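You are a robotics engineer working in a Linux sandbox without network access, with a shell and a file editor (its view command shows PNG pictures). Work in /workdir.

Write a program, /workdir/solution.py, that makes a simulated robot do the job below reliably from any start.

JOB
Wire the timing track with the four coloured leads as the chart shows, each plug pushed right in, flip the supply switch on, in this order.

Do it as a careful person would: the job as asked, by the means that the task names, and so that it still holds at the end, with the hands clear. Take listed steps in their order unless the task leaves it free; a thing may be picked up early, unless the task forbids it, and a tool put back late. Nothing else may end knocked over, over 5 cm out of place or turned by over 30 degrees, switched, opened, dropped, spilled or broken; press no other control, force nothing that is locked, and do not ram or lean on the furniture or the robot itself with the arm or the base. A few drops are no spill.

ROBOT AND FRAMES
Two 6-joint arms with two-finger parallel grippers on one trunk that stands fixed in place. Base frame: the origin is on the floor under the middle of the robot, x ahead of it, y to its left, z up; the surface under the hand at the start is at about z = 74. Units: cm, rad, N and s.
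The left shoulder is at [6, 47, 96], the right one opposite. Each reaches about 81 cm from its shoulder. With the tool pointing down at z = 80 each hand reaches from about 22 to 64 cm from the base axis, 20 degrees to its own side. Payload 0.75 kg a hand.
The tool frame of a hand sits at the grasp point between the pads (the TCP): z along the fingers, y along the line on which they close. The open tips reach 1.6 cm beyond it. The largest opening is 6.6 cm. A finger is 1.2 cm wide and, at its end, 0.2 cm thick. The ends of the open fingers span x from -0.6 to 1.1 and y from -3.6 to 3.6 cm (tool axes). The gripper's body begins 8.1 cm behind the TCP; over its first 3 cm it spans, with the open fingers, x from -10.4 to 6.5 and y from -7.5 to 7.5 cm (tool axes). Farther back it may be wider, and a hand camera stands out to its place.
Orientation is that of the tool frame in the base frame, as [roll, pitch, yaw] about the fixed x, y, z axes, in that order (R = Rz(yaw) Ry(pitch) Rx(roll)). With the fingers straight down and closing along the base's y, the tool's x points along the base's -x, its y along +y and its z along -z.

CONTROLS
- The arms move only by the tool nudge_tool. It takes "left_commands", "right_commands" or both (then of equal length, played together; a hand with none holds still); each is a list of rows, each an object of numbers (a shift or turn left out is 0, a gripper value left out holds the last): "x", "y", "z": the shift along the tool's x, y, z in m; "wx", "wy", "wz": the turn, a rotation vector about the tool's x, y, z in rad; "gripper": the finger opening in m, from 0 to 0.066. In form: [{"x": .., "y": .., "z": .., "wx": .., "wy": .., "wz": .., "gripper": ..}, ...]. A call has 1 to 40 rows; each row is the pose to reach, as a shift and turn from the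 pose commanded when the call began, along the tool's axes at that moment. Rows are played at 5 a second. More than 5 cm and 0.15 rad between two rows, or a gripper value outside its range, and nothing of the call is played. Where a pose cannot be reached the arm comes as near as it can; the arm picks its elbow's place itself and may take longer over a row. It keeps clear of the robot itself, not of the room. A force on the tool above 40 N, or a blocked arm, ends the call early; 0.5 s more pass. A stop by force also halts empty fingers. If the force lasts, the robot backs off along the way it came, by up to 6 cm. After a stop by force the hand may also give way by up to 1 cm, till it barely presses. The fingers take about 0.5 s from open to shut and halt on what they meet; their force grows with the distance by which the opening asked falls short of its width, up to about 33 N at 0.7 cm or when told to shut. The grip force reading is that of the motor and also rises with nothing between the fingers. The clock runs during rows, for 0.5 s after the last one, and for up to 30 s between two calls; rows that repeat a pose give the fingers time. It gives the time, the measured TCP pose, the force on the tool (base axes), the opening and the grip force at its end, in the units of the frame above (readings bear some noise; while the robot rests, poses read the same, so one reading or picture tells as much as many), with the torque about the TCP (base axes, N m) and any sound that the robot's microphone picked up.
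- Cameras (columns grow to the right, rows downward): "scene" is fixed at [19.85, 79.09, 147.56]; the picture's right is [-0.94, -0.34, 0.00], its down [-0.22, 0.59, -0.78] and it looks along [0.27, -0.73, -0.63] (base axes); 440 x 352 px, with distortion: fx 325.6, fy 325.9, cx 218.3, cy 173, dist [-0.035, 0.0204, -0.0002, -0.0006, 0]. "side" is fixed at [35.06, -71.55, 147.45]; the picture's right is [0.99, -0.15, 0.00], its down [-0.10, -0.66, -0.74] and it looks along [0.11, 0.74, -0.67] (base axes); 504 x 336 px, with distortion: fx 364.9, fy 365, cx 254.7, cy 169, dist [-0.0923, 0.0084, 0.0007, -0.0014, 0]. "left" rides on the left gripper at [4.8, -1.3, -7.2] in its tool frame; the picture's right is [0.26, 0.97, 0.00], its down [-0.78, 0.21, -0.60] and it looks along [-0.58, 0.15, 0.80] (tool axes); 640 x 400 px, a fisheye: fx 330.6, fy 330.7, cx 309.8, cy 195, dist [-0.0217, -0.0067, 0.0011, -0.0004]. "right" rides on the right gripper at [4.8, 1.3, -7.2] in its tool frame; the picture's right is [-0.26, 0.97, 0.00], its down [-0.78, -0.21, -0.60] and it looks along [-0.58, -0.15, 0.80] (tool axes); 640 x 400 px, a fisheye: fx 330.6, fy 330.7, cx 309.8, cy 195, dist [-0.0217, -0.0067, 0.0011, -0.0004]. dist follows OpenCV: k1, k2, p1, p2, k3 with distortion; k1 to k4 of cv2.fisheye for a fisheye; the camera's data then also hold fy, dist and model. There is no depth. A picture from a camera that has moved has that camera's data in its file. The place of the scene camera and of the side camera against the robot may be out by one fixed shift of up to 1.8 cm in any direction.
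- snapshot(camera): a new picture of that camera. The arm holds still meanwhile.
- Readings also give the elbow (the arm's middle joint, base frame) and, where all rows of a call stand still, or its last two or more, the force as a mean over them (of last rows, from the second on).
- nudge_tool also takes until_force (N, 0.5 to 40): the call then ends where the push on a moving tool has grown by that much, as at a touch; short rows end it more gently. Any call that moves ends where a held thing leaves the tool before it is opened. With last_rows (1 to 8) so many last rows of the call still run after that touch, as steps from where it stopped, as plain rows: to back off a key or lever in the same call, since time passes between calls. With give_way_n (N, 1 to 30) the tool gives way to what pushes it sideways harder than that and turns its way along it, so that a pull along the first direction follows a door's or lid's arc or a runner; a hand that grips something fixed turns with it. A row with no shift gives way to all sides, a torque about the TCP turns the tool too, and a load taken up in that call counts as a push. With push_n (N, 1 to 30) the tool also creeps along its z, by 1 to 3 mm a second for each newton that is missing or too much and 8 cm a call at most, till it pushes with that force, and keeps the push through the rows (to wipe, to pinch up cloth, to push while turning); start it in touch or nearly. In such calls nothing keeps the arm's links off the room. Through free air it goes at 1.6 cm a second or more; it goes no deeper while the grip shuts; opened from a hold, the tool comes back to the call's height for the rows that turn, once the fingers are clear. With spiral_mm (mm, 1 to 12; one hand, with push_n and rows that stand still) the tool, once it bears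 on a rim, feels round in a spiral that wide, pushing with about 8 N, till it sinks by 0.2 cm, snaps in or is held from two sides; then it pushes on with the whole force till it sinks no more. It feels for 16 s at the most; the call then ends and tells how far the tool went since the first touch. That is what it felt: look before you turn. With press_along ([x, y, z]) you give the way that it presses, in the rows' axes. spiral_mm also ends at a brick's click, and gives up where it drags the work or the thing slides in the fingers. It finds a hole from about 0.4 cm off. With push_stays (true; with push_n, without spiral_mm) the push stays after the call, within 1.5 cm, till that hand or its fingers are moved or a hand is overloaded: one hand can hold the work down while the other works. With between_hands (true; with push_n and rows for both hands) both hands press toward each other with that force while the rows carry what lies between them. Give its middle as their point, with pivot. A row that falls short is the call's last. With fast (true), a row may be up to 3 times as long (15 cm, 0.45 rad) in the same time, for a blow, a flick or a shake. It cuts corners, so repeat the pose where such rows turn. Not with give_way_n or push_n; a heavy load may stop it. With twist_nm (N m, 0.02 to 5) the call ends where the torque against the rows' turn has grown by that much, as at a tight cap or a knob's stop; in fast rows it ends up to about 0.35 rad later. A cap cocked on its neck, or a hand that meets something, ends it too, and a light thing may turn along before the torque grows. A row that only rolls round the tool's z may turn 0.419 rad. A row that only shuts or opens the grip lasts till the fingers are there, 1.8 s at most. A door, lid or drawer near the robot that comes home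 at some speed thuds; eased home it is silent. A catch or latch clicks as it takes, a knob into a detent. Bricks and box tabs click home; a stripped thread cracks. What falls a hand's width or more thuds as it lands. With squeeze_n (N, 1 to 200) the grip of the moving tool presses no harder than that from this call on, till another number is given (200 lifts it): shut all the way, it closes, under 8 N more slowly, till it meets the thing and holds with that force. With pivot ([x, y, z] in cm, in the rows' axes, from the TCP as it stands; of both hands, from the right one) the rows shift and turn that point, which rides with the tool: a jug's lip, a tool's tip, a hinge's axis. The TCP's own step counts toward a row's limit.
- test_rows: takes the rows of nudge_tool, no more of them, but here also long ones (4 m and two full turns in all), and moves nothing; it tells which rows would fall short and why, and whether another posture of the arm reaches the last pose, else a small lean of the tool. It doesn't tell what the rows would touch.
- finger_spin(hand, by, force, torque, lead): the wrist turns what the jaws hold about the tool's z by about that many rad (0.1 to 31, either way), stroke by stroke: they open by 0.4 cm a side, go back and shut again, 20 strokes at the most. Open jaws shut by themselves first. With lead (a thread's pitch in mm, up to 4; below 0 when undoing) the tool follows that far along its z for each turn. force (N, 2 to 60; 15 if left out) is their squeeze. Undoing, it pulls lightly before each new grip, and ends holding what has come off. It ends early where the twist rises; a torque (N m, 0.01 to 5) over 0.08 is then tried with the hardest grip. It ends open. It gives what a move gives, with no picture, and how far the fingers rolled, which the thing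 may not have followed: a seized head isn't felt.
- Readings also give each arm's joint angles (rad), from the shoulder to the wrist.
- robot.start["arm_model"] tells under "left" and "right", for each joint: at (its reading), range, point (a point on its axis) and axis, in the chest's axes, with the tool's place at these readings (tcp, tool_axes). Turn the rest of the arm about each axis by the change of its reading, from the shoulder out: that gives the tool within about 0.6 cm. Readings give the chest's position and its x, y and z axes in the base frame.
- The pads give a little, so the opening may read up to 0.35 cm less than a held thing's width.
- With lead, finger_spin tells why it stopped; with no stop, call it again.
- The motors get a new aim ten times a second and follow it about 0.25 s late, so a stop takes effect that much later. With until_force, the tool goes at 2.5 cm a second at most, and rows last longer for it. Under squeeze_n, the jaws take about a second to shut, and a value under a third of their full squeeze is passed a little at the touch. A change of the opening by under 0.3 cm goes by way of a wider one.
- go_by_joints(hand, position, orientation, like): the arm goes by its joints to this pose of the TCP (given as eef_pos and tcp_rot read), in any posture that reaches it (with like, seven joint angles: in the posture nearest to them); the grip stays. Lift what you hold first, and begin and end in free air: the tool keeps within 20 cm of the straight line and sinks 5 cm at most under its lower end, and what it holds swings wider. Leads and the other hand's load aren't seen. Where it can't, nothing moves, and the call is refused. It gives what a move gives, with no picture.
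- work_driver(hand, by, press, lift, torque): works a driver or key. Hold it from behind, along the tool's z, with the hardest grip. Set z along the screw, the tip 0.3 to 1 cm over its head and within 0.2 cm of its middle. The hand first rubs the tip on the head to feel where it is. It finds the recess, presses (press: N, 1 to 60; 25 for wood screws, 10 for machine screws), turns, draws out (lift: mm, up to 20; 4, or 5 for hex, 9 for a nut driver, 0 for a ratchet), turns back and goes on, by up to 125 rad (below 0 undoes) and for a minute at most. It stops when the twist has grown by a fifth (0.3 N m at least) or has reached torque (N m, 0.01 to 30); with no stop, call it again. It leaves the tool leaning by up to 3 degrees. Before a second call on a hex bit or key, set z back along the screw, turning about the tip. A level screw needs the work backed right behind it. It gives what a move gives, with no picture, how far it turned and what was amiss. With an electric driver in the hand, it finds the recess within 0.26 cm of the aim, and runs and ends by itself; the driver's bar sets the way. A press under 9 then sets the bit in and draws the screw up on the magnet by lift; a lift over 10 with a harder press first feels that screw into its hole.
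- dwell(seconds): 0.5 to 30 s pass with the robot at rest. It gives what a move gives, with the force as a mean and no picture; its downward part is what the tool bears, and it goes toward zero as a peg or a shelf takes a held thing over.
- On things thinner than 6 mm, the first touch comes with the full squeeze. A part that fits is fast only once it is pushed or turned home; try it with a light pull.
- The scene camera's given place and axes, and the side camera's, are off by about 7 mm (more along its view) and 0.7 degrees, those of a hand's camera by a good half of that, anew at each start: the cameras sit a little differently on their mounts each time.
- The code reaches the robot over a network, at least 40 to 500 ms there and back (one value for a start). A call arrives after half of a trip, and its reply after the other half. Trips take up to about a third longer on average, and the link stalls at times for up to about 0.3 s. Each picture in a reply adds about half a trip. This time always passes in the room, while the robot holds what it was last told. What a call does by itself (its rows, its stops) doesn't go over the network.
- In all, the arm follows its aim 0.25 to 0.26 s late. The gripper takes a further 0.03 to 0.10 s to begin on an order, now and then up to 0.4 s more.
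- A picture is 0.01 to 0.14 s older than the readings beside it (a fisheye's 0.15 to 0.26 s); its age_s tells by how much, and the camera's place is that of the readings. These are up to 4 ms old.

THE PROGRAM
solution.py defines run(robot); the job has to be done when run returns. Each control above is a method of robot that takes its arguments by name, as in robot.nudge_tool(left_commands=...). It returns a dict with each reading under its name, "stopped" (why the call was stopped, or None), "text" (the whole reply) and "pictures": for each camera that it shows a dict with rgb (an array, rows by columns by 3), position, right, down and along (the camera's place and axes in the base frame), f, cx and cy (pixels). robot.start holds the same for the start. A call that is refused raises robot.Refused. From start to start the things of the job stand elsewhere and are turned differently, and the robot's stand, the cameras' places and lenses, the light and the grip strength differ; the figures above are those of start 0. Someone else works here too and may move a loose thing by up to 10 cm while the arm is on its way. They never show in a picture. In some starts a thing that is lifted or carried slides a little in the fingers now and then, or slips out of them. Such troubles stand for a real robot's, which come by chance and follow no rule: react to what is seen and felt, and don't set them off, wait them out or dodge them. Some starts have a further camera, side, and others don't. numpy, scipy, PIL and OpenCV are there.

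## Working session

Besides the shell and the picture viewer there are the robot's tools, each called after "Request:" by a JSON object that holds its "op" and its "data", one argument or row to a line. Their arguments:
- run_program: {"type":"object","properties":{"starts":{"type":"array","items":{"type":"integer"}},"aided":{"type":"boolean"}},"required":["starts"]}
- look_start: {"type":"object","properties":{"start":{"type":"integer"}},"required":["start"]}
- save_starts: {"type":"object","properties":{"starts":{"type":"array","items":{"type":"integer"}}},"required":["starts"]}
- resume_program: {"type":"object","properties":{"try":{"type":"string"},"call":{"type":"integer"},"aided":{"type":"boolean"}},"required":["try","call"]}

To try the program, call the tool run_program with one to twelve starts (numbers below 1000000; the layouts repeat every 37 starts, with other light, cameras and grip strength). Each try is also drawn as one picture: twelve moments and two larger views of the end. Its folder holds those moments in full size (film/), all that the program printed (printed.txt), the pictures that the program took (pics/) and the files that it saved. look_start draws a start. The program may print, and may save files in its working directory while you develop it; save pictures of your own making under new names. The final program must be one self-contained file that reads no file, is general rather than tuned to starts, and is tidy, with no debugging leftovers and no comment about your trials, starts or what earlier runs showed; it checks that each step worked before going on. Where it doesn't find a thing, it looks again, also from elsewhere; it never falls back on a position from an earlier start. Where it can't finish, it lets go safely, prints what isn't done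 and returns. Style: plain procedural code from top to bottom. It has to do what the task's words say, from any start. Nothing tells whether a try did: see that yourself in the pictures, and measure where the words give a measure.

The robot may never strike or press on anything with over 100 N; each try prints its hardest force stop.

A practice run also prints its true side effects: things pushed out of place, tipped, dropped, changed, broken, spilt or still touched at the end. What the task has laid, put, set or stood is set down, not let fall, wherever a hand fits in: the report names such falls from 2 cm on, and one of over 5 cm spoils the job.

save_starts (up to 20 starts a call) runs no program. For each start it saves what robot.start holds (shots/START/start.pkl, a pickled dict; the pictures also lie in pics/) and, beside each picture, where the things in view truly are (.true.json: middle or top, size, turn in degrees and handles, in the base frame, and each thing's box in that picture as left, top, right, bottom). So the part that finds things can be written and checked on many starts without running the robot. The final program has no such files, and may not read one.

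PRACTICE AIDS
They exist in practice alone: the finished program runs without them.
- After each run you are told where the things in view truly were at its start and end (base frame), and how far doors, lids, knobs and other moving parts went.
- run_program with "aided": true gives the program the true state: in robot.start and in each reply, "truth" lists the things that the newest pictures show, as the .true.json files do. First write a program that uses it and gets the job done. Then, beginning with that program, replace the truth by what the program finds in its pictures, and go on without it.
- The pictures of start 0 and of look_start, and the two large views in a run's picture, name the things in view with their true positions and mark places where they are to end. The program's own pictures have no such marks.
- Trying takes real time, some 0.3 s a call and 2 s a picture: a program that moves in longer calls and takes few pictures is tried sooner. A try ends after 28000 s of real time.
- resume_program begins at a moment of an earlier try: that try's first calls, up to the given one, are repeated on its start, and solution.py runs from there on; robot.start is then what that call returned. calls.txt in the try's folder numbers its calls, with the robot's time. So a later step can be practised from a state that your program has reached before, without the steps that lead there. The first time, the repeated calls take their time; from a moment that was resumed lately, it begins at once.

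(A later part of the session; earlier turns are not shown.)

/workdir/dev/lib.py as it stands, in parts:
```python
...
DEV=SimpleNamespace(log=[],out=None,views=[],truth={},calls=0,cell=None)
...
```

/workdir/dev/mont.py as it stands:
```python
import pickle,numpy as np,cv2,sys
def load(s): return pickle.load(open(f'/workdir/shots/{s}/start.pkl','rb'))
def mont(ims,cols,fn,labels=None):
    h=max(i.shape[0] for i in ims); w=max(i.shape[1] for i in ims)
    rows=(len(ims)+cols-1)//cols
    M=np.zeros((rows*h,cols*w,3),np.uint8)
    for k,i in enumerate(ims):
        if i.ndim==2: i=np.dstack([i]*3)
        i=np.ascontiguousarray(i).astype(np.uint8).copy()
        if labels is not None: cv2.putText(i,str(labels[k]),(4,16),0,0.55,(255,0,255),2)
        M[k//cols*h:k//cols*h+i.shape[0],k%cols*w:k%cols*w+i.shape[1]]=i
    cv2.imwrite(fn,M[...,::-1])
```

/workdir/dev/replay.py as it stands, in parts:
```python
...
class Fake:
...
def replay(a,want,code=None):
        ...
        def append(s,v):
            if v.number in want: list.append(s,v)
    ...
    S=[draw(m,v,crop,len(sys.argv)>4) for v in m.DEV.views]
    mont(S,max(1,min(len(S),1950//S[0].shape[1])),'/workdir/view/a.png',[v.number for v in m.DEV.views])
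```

Request:
{"op": "run_program", "data": {
  "starts": [130,132,133,134,135,140]
}}

```text
start 130: the program ran to its end; ended at 745 s after 402 calls; force stops 0; side effects: none; picture: runs/024_start130/film.png
truly, at the start (base frame, cm): yellow lead middle [27.7, 1.8, 74.2]; yellow plug middle [26.3, 27.0, 74.6], turned 3.0 degrees; yellow plug middle [29.1, -23.4, 74.6], turned 3.0 degrees; black lead middle [37.8, 16.7, 74.2]; black plug middle [40.0, 41.7, 74.6], turned -5.0 degrees; black plug middle [35.7, -8.2, 74.6], turned -5.0 degrees; red lead middle [48.7, 2.7, 74.2]; red plug middle [55.9, 26.5, 74.6], turned -34.0 degrees; red plug middle [47.8, -22.4, 74.6], turned -1.0 degrees; green lead middle [49.2, 14.1, 74.3]; green plug middle [45.3, 38.5, 74.6], turned -6.0 degrees; green plug middle [52.1, -10.3, 74.6], turned -9.0 degrees; supply switch middle [59.1, -8.0, 81.5], turned to -12.0 degrees (shut -12.0, open 12.0)
truly, at the end (base frame, cm): yellow lead middle [41.9, 21.7, 75.8]; yellow plug middle [55.2, 31.5, 78.0], turned -90.0 degrees; yellow plug middle [53.7, 10.6, 78.0], turned 90.0 degrees; black lead middle [40.7, -1.1, 75.9]; black plug middle [53.5, 5.8, 78.0], turned -91.0 degrees; black plug middle [53.5, -8.0, 78.0], turned 88.0 degrees; red lead middle [46.2, -3.9, 75.7]; red plug middle [53.7, 15.4, 78.0], turned -90.0 degrees; red plug middle [55.3, -22.5, 78.0], turned 90.0 degrees; green lead middle [42.2, 32.0, 75.7]; green plug middle [55.2, 43.0, 78.0], turned -90.0 degrees; green plug middle [53.7, 20.2, 78.0], turned 90.0 degrees; supply switch middle [59.0, -8.0, 81.5], turned to 12.0 degrees (shut -12.0, open 12.0); playmat middle [58.5, -38.3, 76.0], its own corners [[51.8, -29.4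, 74.5], [50.2, -46.7, 74.5], [62.9, -44.3, 74.5], [63.9, -29.4, 74.5]], 27% lying open; mat tray middle [58.5, -38.5, 75.7], turned -90.0 degrees
truly, parts that move: supply switch turns from -12 (shut) to 12 (open) degrees: -12 at the start, -12 to 12 on the way, 12 at the end

start 132: the program ran to its end; ended at 509 s after 310 calls; force stops 0; side effects: none; picture: runs/024_start132/film.png
truly, at the start (base frame, cm): yellow lead middle [33.7, -5.6, 74.3]; yellow plug middle [29.3, 18.7, 74.7], turned 11.0 degrees; yellow plug middle [35.4, -30.5, 74.6], turned 4.0 degrees; black lead middle [30.0, 2.3, 74.2]; black plug middle [33.6, 26.9, 74.6], turned -7.0 degrees; black plug middle [26.8, -22.4, 74.6], turned -8.0 degrees; red lead middle [51.2, 1.9, 74.3]; red plug middle [50.8, 26.8, 74.6], turned 10.0 degrees; red plug middle [50.5, -23.0, 74.6], turned 8.0 degrees; green lead middle [49.8, -0.3, 74.2]; green plug middle [45.5, 24.2, 74.6], turned 9.0 degrees; green plug middle [55.1, -24.8, 74.6], turned 6.0 degrees; supply switch middle [59.1, -13.0, 81.5], turned to -12.0 degrees (shut -12.0, open 12.0)
truly, at the end (base frame, cm): yellow lead middle [41.9, 16.7, 75.9]; yellow plug middle [55.2, 26.5, 78.0], turned -91.0 degrees; yellow plug middle [53.7, 5.6, 78.0], turned 89.0 degrees; black lead middle [40.6, -6.4, 75.9]; black plug middle [53.4, 0.8, 78.0], turned -92.0 degrees; black plug middle [53.5, -13.0, 78.0], turned 90.0 degrees; red lead middle [46.1, -9.0, 75.8]; red plug middle [53.7, 10.4, 78.0], turned -90.0 degrees; red plug middle [55.2, -27.5, 78.0], turned 90.0 degrees; green lead middle [42.2, 26.9, 75.7]; green plug middle [55.2, 38.0, 78.0], turned -90.0 degrees; green plug middle [53.7, 15.2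, 78.0], turned 90.0 degrees; supply switch middle [58.9, -13.0, 81.5], turned to 12.0 degrees (shut -12.0, open 12.0); playmat middle [58.5, -43.3, 76.0], its own corners [[51.8, -34.4, 74.5], [50.1, -51.7, 74.5], [62.9, -49.3, 74.5], [63.8, -34.4, 74.5]], 27% lying open; mat tray middle [58.5, -43.5, 75.7], turned -90.0 degrees
truly, parts that move: supply switch turns from -12 (shut) to 12 (open) degrees: -12 at the start, -12 to 12 on the way, 12 at the end

start 133: the program ran to its end; ended at 758 s after 503 calls; force stops 7, the hardest at 40 N; side effects: none; picture: runs/024_start133/film.png
truly, at the start (base frame, cm): yellow lead middle [22.4, -1.9, 74.3]; yellow plug middle [21.9, 23.3, 74.6], turned 1.0 degrees; yellow plug middle [23.2, -27.1, 74.6], turned 2.0 degrees; black lead middle [26.6, -9.7, 74.2]; black plug middle [32.0, 14.8, 74.6], turned -12.0 degrees; black plug middle [21.2, -34.1, 74.6], turned -12.0 degrees; red lead middle [34.5, 3.7, 74.3]; red plug middle [35.9, 28.9, 74.6], turned -3.0 degrees; red plug middle [33.2, -21.5, 74.6], turned -3.0 degrees; green lead middle [35.1, -8.3, 74.2]; green plug middle [39.8, 16.5, 74.6], turned -11.0 degrees; green plug middle [30.4, -33.1, 74.6], turned -11.0 degrees; supply switch middle [54.1, -18.0, 81.5], turned to -12.0 degrees (shut -12.0, open 12.0); playmat middle [53.5, -48.3, 76.0], its own corners [[46.8, -39.4, 74.5], [45.1, -56.7, 74.5], [57.9, -54.3, 74.5], [58.8, -39.4, 74.5]], 27% lying open; mat tray middle [53.5, -48.5, 75.7], turned -90.0 degrees
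truly, at the end (base frame, cm): yellow lead middle [37.4, 10.5, 75.7]; yellow plug middle [50.2, 21.5, 77.9], turned -89.0 degrees; yellow plug middle [48.7, 0.6, 78.0], turned 97.0 degrees; black lead middle [39.8, -5.0, 75.9]; black plug middle [48.5, -4.2, 78.0], turned -93.0 degrees; black plug middle [48.5, -18.0, 78.0], turned 90.0 degrees; red lead middle [41.5, -14.3, 75.6]; red plug middle [48.7, 5.4, 78.0], turned 86.0 degrees; red plug middle [50.2, -32.5, 78.0], turned 90.0 degrees; green lead middle [37.2, 21.4, 75.7]; green plug middle [50.2, 33.0, 78.0], turned -89.0 degrees; green plug middle [48.7, 10.2, 78.0], turned 91.0 degrees; supply switch middle [53.9, -18.0, 81.5], turned to 12.0 degrees (shut -12.0, open 12.0); playmat middle [53.5, -48.3, 76.0], its own corners [[46.8, -39.4, 74.5], [45.1, -56.7, 74.5], [57.9, -54.3, 74.5], [58.8, -39.4, 74.5]], 27% lying open; mat tray middle [53.5, -48.5, 75.7], turned -90.0 degrees
truly, parts that move: supply switch turns from -12 (shut) to 12 (open) degrees: -12 at the start, -12 to 12 on the way, 12 at the end

start 134: the program ran to its end; ended at 604 s after 412 calls; force stops 1, the hardest at 40 N; side effects: none; picture: runs/024_start134/film.png
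truly, at the start (base frame, cm): yellow lead middle [27.0, -18.1, 74.4]; yellow plug middle [24.7, 6.5, 74.6], turned 7.0 degrees; yellow plug middle [30.5, -42.7, 74.6], turned 9.0 degrees; black lead middle [26.2, -5.5, 74.3]; black plug middle [27.0, 19.3, 74.6], turned 1.0 degrees; black plug middle [26.3, -30.2, 74.6], turned 11.0 degrees; red lead middle [46.3, -2.8, 74.2]; red plug middle [48.5, 22.4, 74.6], turned -5.0 degrees; red plug middle [44.0, -27.9, 74.6], turned -5.0 degrees; green lead middle [40.4, -11.7, 74.2]; green plug middle [37.2, 13.3, 74.6], turned 7.0 degrees; green plug middle [43.6, -36.8, 74.6], turned 7.0 degrees; supply switch middle [54.1, -23.0, 81.5], turned to -12.0 degrees (shut -12.0, open 12.0); playmat middle [53.5, -53.3, 76.0], its own corners [[46.8, -44.4, 74.5], [45.1, -61.7, 74.5], [57.9, -59.3, 74.5], [58.8, -44.4, 74.5]], 27% lying open; mat tray middle [53.5, -53.5, 75.7], turned -90.0 degrees
truly, at the end (base frame, cm): yellow lead middle [36.9, 6.3, 75.8]; yellow plug middle [50.2, 16.5, 78.0], turned -90.0 degrees; yellow plug middle [48.7, -4.4, 78.0], turned 89.0 degrees; black lead middle [35.6, -16.4, 75.8]; black plug middle [48.5, -9.2, 77.9], turned -85.0 degrees; black plug middle [48.5, -23.0, 78.0], turned 89.0 degrees; red lead middle [41.1, -18.9, 75.7]; red plug middle [48.7, 0.4, 78.0], turned -84.0 degrees; red plug middle [50.2, -37.5, 78.0], turned 90.0 degrees; green lead middle [39.0, 20.4, 75.9]; green plug middle [50.2, 28.0, 78.0], turned -90.0 degrees; green plug middle [48.8, 5.2, 78.0], turned -90.0 degrees; supply switch middle [53.9, -23.0, 81.5], turned to 12.0 degrees (shut -12.0, open 12.0); playmat middle [53.5, -53.3, 76.0], its own corners [[46.8, -44.4, 74.5], [45.1, -61.7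, 74.5], [57.9, -59.3, 74.5], [58.8, -44.4, 74.5]], 27% lying open; mat tray middle [53.5, -53.5, 75.7], turned -90.0 degrees
truly, parts that move: supply switch turns from -12 (shut) to 12 (open) degrees: -12 at the start, -12 to 12 on the way, 12 at the end

start 135: the program ran to its end; ended at 673 s after 385 calls; force stops 0; side effects: none; picture: runs/024_start135/film.png
truly, at the start (base frame, cm): yellow lead middle [33.0, -4.6, 74.2]; yellow plug middle [31.3, 20.6, 74.6], turned 4.0 degrees; yellow plug middle [34.7, -29.8, 74.6], turned 4.0 degrees; black lead middle [38.6, 12.9, 74.2]; black plug middle [36.2, 37.8, 74.6], turned 5.0 degrees; black plug middle [41.0, -12.0, 74.6], turned 5.0 degrees; red lead middle [47.9, -2.9, 74.3]; red plug middle [48.3, 22.3, 74.6], turned -2.0 degrees; red plug middle [47.9, -28.0, 74.6], turned 0.0 degrees; green lead middle [50.2, 6.8, 74.2]; green plug middle [55.3, 31.5, 74.6], turned -11.0 degrees; green plug middle [45.2, -17.9, 74.6], turned -11.0 degrees; supply switch middle [59.1, -13.0, 81.5], turned to -12.0 degrees (shut -12.0, open 12.0)
truly, at the end (base frame, cm): yellow lead middle [42.0, 16.6, 75.8]; yellow plug middle [55.2, 26.5, 78.0], turned -90.0 degrees; yellow plug middle [53.7, 5.6, 78.0], turned 90.0 degrees; black lead middle [40.6, -6.4, 75.9]; black plug middle [53.5, 0.8, 77.9], turned -89.0 degrees; black plug middle [53.5, -13.0, 78.0], turned 89.0 degrees; red lead middle [46.1, -8.7, 75.8]; red plug middle [53.7, 10.4, 78.0], turned -90.0 degrees; red plug middle [55.2, -27.5, 78.0], turned 90.0 degrees; green lead middle [42.2, 27.6, 75.8]; green plug middle [55.2, 38.0, 78.0], turned -89.0 degrees; green plug middle [53.7, 15.2, 78.0], turned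 90.0 degrees; supply switch middle [58.9, -13.0, 81.5], turned to 12.0 degrees (shut -12.0, open 12.0); playmat middle [58.5, -43.3, 76.0], its own corners [[51.8, -34.4, 74.5], [50.1, -51.7, 74.5], [62.9, -49.3, 74.5], [63.8, -34.4, 74.5]], 27% lying open; mat tray middle [58.5, -43.5, 75.7], turned -90.0 degrees
truly, parts that move: supply switch turns from -12 (shut) to 12 (open) degrees: -12 at the start, -12 to 12 on the way, 12 at the end

start 140: the program ran to its end; ended at 733 s after 452 calls; force stops 0; side effects: yellow lead b is still touched; picture: runs/024_start140/film.png
truly, at the start (base frame, cm): yellow lead middle [21.2, 7.4, 74.2]; yellow plug middle [20.6, 32.6, 74.6], turned 1.0 degrees; yellow plug middle [21.9, -17.9, 74.6], turned 1.0 degrees; black lead middle [40.3, -4.1, 74.2]; black plug middle [43.9, 20.6, 74.6], turned -7.0 degrees; black plug middle [37.6, -29.0, 74.6], turned -8.0 degrees; red lead middle [45.3, 8.0, 74.2]; red plug middle [43.3, 33.1, 74.6], turned 4.0 degrees; red plug middle [47.0, -17.2, 74.6], turned 4.0 degrees; green lead middle [40.8, -0.5, 74.3]; green plug middle [38.2, 24.2, 74.6], turned 2.0 degrees; green plug middle [43.2, -25.3, 74.6], turned -2.0 degrees; supply switch middle [54.1, -13.0, 81.5], turned to -12.0 degrees (shut -12.0, open 12.0)
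truly, at the end (base frame, cm): yellow lead middle [21.1, 7.8, 6.3]; yellow plug middle [10.4, 18.1, 5.3], turned 75.0 degrees; yellow plug middle [9.1, 6.7, 14.8], turned 64.0 degrees; black lead middle [36.2, -6.9, 76.0]; black plug middle [48.5, 0.8, 78.0], turned -89.0 degrees; red lead middle [41.2, -8.8, 75.7]; red plug middle [48.7, 10.4, 78.0], turned -89.0 degrees; red plug middle [50.2, -27.5, 78.0], turned 91.0 degrees; green lead middle [37.1, 26.9, 76.2]; green plug middle [50.2, 38.0, 78.0], turned 90.0 degrees; green plug middle [48.7, 15.2, 78.0], turned -107.0 degrees; supply switch middle [54.1, -13.0, 81.5], turned to -12.0 degrees (shut -12.0, open 12.0); playmat middle [53.5, -43.3, 76.0], its own corners [[46.8, -34.4, 74.5], [45.1, -51.7, 74.5], [57.9, -49.3, 74.5], [58.8, -34.4, 74.5]], 27% lying open; mat tray middle [53.5, -43.5, 75.7], turned -90.0 degrees
truly, parts that move: supply switch turns from -12 (shut) to 12 (open) degrees: -12 at the start, -12 to -12 on the way, -12 at the end
Stopped, as a plug can't be found, reached or pushed in. Not done: plug the yellow lead into SPLIT, plug the yellow lead into 3, switch the supply on.
```

```bash
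cd /workdir; cat dev/sm; cat > dev/ss <<'E'
#!/usr/bin/env python3
"""ss PREFIX: very short summary: only what is unusual"""
import sys,glob,re
for d in sorted(glob.glob(f'/workdir/runs/{sys.argv[1]}*')):
    print('==',d.split('/')[-1],end=' ')
    for l in open(d+'/trace.txt'):
        l=re.sub(r' +',' ',l.strip()).replace('[ ','[').replace(' ]',']'); n=l.split(' ')[0]
        if ' STEP ' in l:
            m=re.search(r'STEP (.*) (plug_in|pull_clear|lay_aside) (.)',l); print(f"{n}:{m[1]}{dict(plug_in='',pull_clear='/pull',lay_aside='/lay')[m[2]]}.{m[3]}",end=' ')
        elif 'RESULT' in l:
            v=[float(x) for x in re.findall(r'-?\d+\.\d*',l)][-3:]
            if l.endswith('False') or max(map(abs,v[1:]))>.25: print('\n   ',l,end='\n ')
        elif 'SETBACK' in l or 'Error' in l or 'REFUSED' in l: print('\n   ',l[:130],end='\n ')
        elif re.search('heard.*(pop|thud)',l) or 'out of reach' in l: print('\n   ',n,l[l.rindex('['):][:150],end='\n ')
        elif 'passed its limit' in l: print(f'({n}:40N)',end=' ')
        elif 'END' in l: print(l)
E
chmod +x dev/ss; dev/ss 024
```

```text
#!/bin/bash
# sm RUNPREFIX: short summary
for d in /workdir/runs/$1*; do echo "== $(basename $d)"; grep -hE "STEP|SETBACK|RESULT|gap|END|lost|lamp|Error|REFUSED|pop|thud" $d/trace.txt | sed -E 's/ +/ /g; s/\[ /[/g; s/ \]/]/g; s/ 0\. 0\. 2\.7 0\.//; s/ 0\. 0\.\]/]/g; s/ ypr//g; s/(plug_in.*\]) .* (-?[0-9.e-]+)$/\1 \2/' | awk '/ gap /{g=g" "$(NF-2)"/"$(NF-1); next} {if(g){print "   gap"g; g=""} print}' | cut -c1-150; done
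== 024_start130 24:FINISH.r 53:START.l 81:2/pull.l 101:2.l 131:1/pull.l 152:DC OUT.r 181:1/pull.l 201:1.l 232:DC IN.l 
    235 SETBACK the lead doesn't lie as it did
 244:DC IN.l 
    247 SETBACK the lead doesn't lie as it did
 256:DC IN/pull.l 276:DC IN.l 305:SPLIT.l 336:3/pull.l 356:3.l 402 END real 567 cpu 37 sim 744.70
== 024_start132 24:FINISH.r 54:START.l 85:2.l 113:1/pull.l 135:1.l 166:SPLIT.l 197:3.l 233:DC OUT.r 264:DC IN.l 310 END real 405 cpu 26 sim 508.70
== 024_start133 22:START.l 50:FINISH.r 78:2/pull.r 98:1/pull.l 118:1.l 149:2.r (164:40N) 
    165 RESULT 2 right [-0.27 -0.04 -0.11] [0.79 0.04 -0.09] [1.12 0.32 -0.46] False
 (171:40N) 
    172 RESULT 2 right [-0.31 -0. -0.17] [0.76 0.08 -0.06] [1.02 0.37 -0.49] False
 (178:40N) 
    179 RESULT 2 right [-0.28 -0.06 -0.18] [0.74 0.05 -0.06] [0.97 0.31 -0.44] False
 
    182 SETBACK the plug sits badly in the fingers
 203:2.r (218:40N) 
    219 RESULT 2 right [-0.22 -0.04 -0.08] [0.61 0.13 -0.13] [1.13 0.4 -0.54] False
 (225:40N) 
    226 RESULT 2 right [-0.25 0.04 -0.14] [0.81 0.07 -0.07] [1.07 0.31 -0.43] False
 (232:40N) 
    233 RESULT 2 right [-0.2 0.06 -0.13] [0.75 0.07 -0.07] [1. 0.3 -0.48] False
 
    236 SETBACK the plug sits badly in the fingers
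 257:2.l 
    274 RESULT 2 left [-0.35 -0.05 -0.01] [0.61 0.03 -0.08] [1.61 -0.01 -0.38] True
 286:DC IN.r 317:DC OUT/pull.r 337:SPLIT/pull.l 357:DC OUT/pull.l 376:DC OUT.r 405:3.r (421:40N) 
    422 RESULT 3 right [-0.32 -0.04 -0.13] [0.65 -0.01 -0.05] [1.44 0.12 -0.27] True
 435:SPLIT/pull.l 455:SPLIT.l 503 END real 692 cpu 42 sim 757.60
== 024_start134 22:FINISH.r 
    38 RESULT FINISH right [-0.27 -0.01 0.17] [0.35 -0.04 -0.06] [0.36 -0.02 -0.07] False
 59:2.r (75:40N) 
    76 RESULT 2 right [-0.28 -0.05 -0.05] [0.56 -0.04 -0.14] [1.46 0.13 -0.42] True
 91:1/pull.r 113:START.l 142:SPLIT.l 171:1/pull.r 191:1/pull.l 211:1.l 242:3/pull.l 264:DC OUT.r 295:3.r 323:DC IN/pull.l 343:DC IN/pull.r 364:DC IN.r 412 END real 552 cpu 32 sim 604.00
== 024_start135 22:START/pull.l 47:START.l 78:FINISH.r 107:1/pull.l 131:1/pull.l 150:1.l 181:2.l 209:DC OUT.r 240:DC IN/pull.l 259:SPLIT.l 288:3/pull.l 307:DC IN.l 337:3.l 
    367 SETBACK no hand reaches DC IN
 385 END real 545 cpu 31 sim 673.30
== 024_start140 22:FINISH.r 52:DC OUT.r 
    67 RESULT DC OUT right [-0.34 -0.03 -0.03] [0.25 0.01 -0.03] [0.28 0.02 -0.02] False
 
    73 RESULT DC OUT right [-0.27 -0.03 -0.07] [0.27 -0.01 -0.09] [0.26 -0. -0.1] False
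 
    79 RESULT DC OUT right [-0.32 -0.04 -0.] [0.26 -0.01 -0.03] [0.26 -0. -0.02] False
 98:2/pull.r 117:2/pull.r 136:2/lay.r 156:2.l 186:DC IN.r 215:START.l 244:1/pull.l 264:1/pull.l 284:1.l 
    301 RESULT 1 left [-0.2 -0.11 0.03] [0.69 0.01 -0.08] [1.64 -0.02 -0.3] True
 313:SPLIT/pull.l 
    327 SETBACK the left hand was stopped: stopped in row 3 (left hand): the held thing left the tool; the commanded pose is now the m
 337:SPLIT/pull.l 
    347 SETBACK the left fingers don't hold just what they should
 357:SPLIT/pull.l 
    367 SETBACK the left fingers don't hold just what they should
 377:3/lay.r 398:3/pull.l 
    411 ['heard: thud, thud']
 452 END real 647 cpu 40 sim 732.90
```

```bash
cd /workdir; dev/tr 024_start140 313 416 "STEP|SETB|sight|miss|plug yellow|mv . [0-9]+ tip \[[-0-9. ]* -?[0-9]\.[0-9]*\]" | cut -c1-170; python3 dev/plans.py 024_start140 "300,420"
```

```text
313 plug yellow [-28.4 -6.09 0.59] ypr [-88.3 0. -6.6] 1.18 crowd 0.00
313 plug yellow [-29.42 46.86 0.59] ypr [91.7 -0. 3.9] 1.10 crowd 0.21
313 STEP SPLIT pull_clear left [-28.42 35.04 0.2] ypr [91.7 0. 0.] [0.1 0.45 0. 1.4 0.08] [-14.42 21.04 0.2] ypr [91.7 0. 0.]
317 mv l 20 tip [-25.53 33.63 6.57] yaw 89 err [0.05 -0.07 0.01] F [-1. 0. 2.] w 2.67 
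318 sight [-28.24 35.05 0.2] ypr [88.8 0. 0.]
319 mv l 4 tip [-28.3 35.06 2.18] yaw 87 err [0.13 -0.07 0.03] F [2. -1. 4.] w 1.36 
320 sight [-28.22 35.05 0.2] ypr [85.8 0. 0.]
321 mv l 5 tip [-28.19 35.06 0.36] yaw 83 err [0.23 -0.08 0.25] F [-3. 8. 11.] w 1.28 
322 mv l 2 tip [-28.17 35.07 0.34] yaw 83 err [0.25 -0.07 0.48] F [2. 3. 19.] w 1.23 
323 sight [-28.23 35.05 0.2] ypr [88.7 0. 0.]
323 miss [-0.09 -0.27 -0.02]
324 mv l 5 tip [-28.08 35.05 0.19] yaw 83 err [0.1 -0.02 0.34] F [-3. 8. 17.] w 0.60 
325 mv l 5 tip [-28.1 35.05 0.22] yaw 83 err [-0.01 0. 0.03] F [-2. 3. 4.] w 0.21 
326 mv l 14 tip [-28.09 35.11 0.75] yaw 83 err [-13.41 14.09 0.01] F [-2. 2. 3.] w 0.02 stopped in row 3 (left hand): the held thing left the tool; the commanded pose is 
327 mv l 0 tip [-28.05 35.08 0.72] yaw 83 err [-13.38 14.06 -0.02] F [-1. 2. 1.] w 0.02 BY JOINTS 
327 SETBACK the left hand was stopped: stopped in row 3 (left hand): the held thing left the tool; the commanded pose is now the measured one
329 mv l 5 tip [-25.39 34.3 5.82] yaw 83 err [0.08 0.01 -0.25] F [-0. 0. -5.] w 1.29 
337 plug yellow [-28.39 -5.96 0.59] ypr [-88.2 -0. -4.1] 1.19 crowd 0.00
337 plug yellow [-29.46 46.93 0.59] ypr [89.2 0. 4.9] 1.11 crowd 0.07
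337 STEP SPLIT pull_clear left [-29.19 38.06 0.2] ypr [100.6 0. 0.] [0.1 0.45 0. 1.4 0.08] [-17.19 20.06 0.2] ypr [100.6 0. 0.]
340 sight [-28.96 38.11 0.2] ypr [104.6 0. 0.]
341 mv l 4 tip [-29.11 38.12 2.24] yaw 102 err [0.07 -0.02 0.08] F [2. -0. 3.] w 1.38 
342 sight [-28.92 38.12 0.2] ypr [103.4 0. 0.]
343 mv l 5 tip [-28.86 38.04 0.37] yaw 101 err [0.27 -0.11 0.26] F [-4. 8. 13.] w 1.31 
344 mv l 2 tip [-28.84 38.05 0.36] yaw 101 err [0.29 -0.08 0.49] F [4. 2. 21.] w 1.33 
345 sight [-28.91 38.12 0.2] ypr [103.9 0. 0.]
345 miss [-0.15 -0.26 -0.01]
346 mv l 5 tip [-28.73 38.04 0.22] yaw 101 err [0.12 -0.01 0.35] F [-4. 8. 18.] w 0.64 
347 mv l 5 tip [-28.64 38.02 0.25] yaw 101 err [0.09 -0.02 0.03] F [-2. 2. 1.] w 0.00 
347 SETBACK the left fingers don't hold just what they should
348 mv l 5 tip [-28.82 37.98 0.39] yaw 100 err [-0.17 -0.04 0.13] F [-4. 2. 6.] w 1.21 
349 mv l 5 tip [-26.02 38.03 5.61] yaw 100 err [0.09 -0.02 -0.12] F [-1. -0. -5.] w 1.29 
357 plug yellow [-28.1 -6.15 0.59] ypr [-89. 0.1 -1.7] 1.20 crowd 0.00
357 plug yellow [-29.4 46.9 0.59] ypr [87.1 0. 0.5] 1.11 crowd 0.06
357 STEP SPLIT pull_clear left [-29.16 32.06 0.2] ypr [90. 0. 0.] [0.1 -0.45 3.14 1.4 0.08] [-13.16 16.06 0.2] ypr [90. 0. 0.]
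359 mv l 15 tip [-26.39 33.42 6.51] yaw -87 err [-0.02 -0.05 -0.05] F [-4. 4. 2.] w 2.68 
360 sight [-28.88 32.06 0.2] ypr [89.1 0. 0.]
361 mv l 4 tip [-29.1 32.18 2.07] yaw -88 err [-0.01 0.19 -0.09] F [2. -1. 3.] w 1.41 
362 sight [-28.92 32.06 0.2] ypr [85.9 0. 0.]
363 mv l 5 tip [-28.85 31.95 0.37] yaw -91 err [0.28 -0.05 0.26] F [-5. 8. 12.] w 1.31 
364 mv l 2 tip [-28.83 31.94 0.36] yaw -92 err [0.3 -0.04 0.5] F [2. 2. 19.] w 1.25 
365 sight [-28.87 32.06 0.2] ypr [89.5 0. 0.]
365 miss [-0.07 -0.22 0.]
366 mv l 5 tip [-28.74 31.94 0.22] yaw -92 err [0.1 -0. 0.34] F [-5. 9. 16.] w 0.68 
367 mv l 5 tip [-28.71 31.94 0.26] yaw -92 err [0.04 -0.01 0.04] F [-5. 4. 2.] w 0.03 
367 SETBACK the left fingers don't hold just what they should
368 mv l 5 tip [-28.87 31.95 0.37] yaw -92 err [-0.15 0.01 0.11] F [-4. 3. 5.] w 1.34 
369 mv l 5 tip [-26.04 32.36 5.66] yaw -92 err [0.11 -0. -0.05] F [-0. -0. -6.] w 1.41 
377 plug yellow [-28.15 -5.9 0.59] ypr [-89.3 0. -0.5] 1.20 crowd 0.00
377 plug yellow [-29.42 46.84 0.59] ypr [87.7 0. 0.8] 1.10 crowd 0.06
377 STEP 3 lay_aside right [0.35 -0.4 0. 2.3 0.] [-17. 7.34 0.] ypr [-75. 0. 0.]
379 mv r 21 tip [-25.84 -0.73 6.26] yaw -81 err [0.1 0.19 -0.17] F [-5. -8. 2.] w 2.67 
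380 sight [-28.23 -4.18 0.58] ypr [-89.3 1.6 6.1]
381 mv r 4 tip [-28.15 -4.09 2.34] yaw -81 err [0.27 0.09 -0.09] F [5. 7. -5.] w 2.29 
382 sight [-28.16 -4.19 0.58] ypr [-89.1 1.3 2.8]
383 mv r 5 tip [-28.14 -4.12 0.75] yaw -81 err [0.21 0.07 0.37] F [-1. -3. 11.] w 2.21 
384 sight [-28.12 -4.11 0.66] ypr [-89.4 1.6 -0.3]
384 miss [0. 0.17 0.12]
386 mv r 5 tip [-28.05 -4.13 0.62] yaw -81 err [0.01 0.03 0.02] F [-3. -4. 3.] w 1.14 
388 mv r 4 tip [-16.86 7.22 0.65] yaw -75 err [0.14 -0.11 0.72] F [-4. -6. 14.] w 1.14 
389 mv r 5 tip [-16.88 7.25 0.67] yaw -75 err [-0.02 0.03 0.02] F [-3. -4. 1.] w 2.45 
390 mv r 5 tip [-17.34 9.16 6.01] yaw -75 err [0.09 -0.1 -0.29] F [-0. -2. -5.] w 2.45 
398 plug yellow [-16.12 5.48 0.59] ypr [-77.2 0.1 1.5] 1.20 crowd 0.00
398 plug yellow [-29.91 51.7 0.58] ypr [65.5 0.6 5.7] 0.94 crowd 0.06
398 STEP 3 pull_clear left [-19.55 14.7 0.2] ypr [-60. 0. 0.] [0.1 0. 0. 2. 0.08] [-19.55 26.7 0.2] ypr [-60. 0. 0.]
400 mv l 11 tip [-20.26 15.7 6.77] yaw -60 err [-0.01 -0.22 -0.17] F [-5. 9. 2.] w 2.71 
401 sight [-19.33 14.83 0.2] ypr [-62.6 0. 0.]
402 mv l 4 tip [-19.36 14.69 1.84] yaw -63 err [-0.06 -0.08 -0.02] F [-5. 10. 2.] w 1.99 
403 sight [-19.31 14.84 0.2] ypr [-62.7 0. 0.]
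404 mv l 5 tip [-19.27 14.72 -0.02] yaw -62 err [0. -0.05 0.17] F [-0. -2. 7.] w 1.99 
405 mv l 2 tip [-19.26 14.71 -0.02] yaw -62 err [0.01 -0.05 0.42] F [-5. 6. 11.] w 1.99 
406 sight [-19.3 14.84 0.2] ypr [-63.2 0. 0.]
406 miss [0.05 -0.02 -0.08]
407 mv l 5 tip [-19.22 14.78 -0.01] yaw -63 err [0.04 0.06 0.01] F [-1. 2. 0.] w 0.18 
408 mv l 10 tip [-19.43 26.56 0.63] yaw -60 err [0.09 -0.1 0.07] F [1. -1. 3.] w 0.17 
409 mv l 5 tip [-19.37 26.51 0.63] yaw -60 err [0.05 -0.05 -0.] F [-0. -0. -2.] w 1.45 
410 mv l 5 tip [-19.54 27.04 6.63] yaw -60 err [0.15 -0.02 0.03] F [1. -2. -4.] w 1.45 
```

View /workdir/view/b.png

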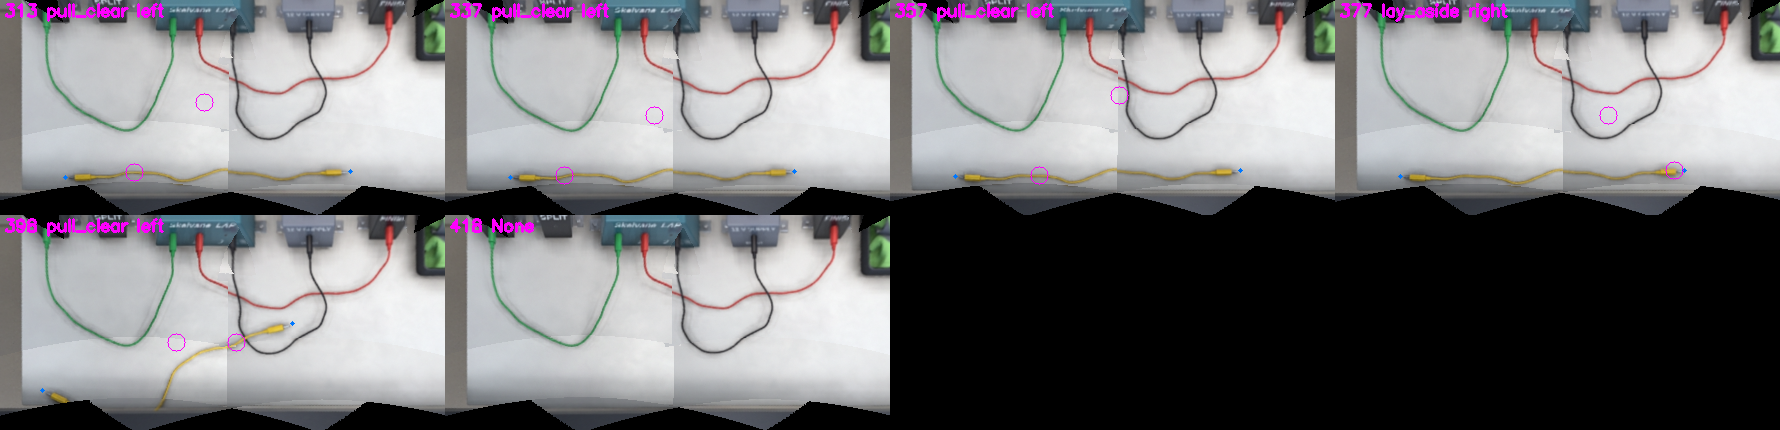

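```bash
cd /workdir/dev; cat > t11.py <<'E'
from replay import *
run,n=sys.argv[1],int(sys.argv[2])
m=replay(run,set(range(n-8,n+1)))
c=m.DEV.cell; im=np.ones(c.plan['red'].shape+(3,))*255
for k,col in dict(black=(0,0,0),red=(255,0,0),green=(0,160,0),yellow=(230,190,0)).items(): a=c.plan[k][...,None]; im=im*(1-a)+a*col
im=cv2.resize(im[::-1,::-1].astype(np.uint8),(1280,480),interpolation=cv2.INTER_NEAREST)
vs=[]
for v in m.DEV.views[-4:]:
    r=v.rgb.copy(); r[v.colours['black']&~v.hidden]*=[1,.5,1]; r[v.hidden]=r[v.hidden]*.7+[0,0,60]; vs.append(r[::-1,::-1].astype(np.uint8))
cv2.imwrite('/workdir/view/a.png',np.vstack([im,np.hstack([vs[1],vs[3]])])[...,::-1])
E
python3 t11.py 024_start140 313
```

```text
(no output)
```

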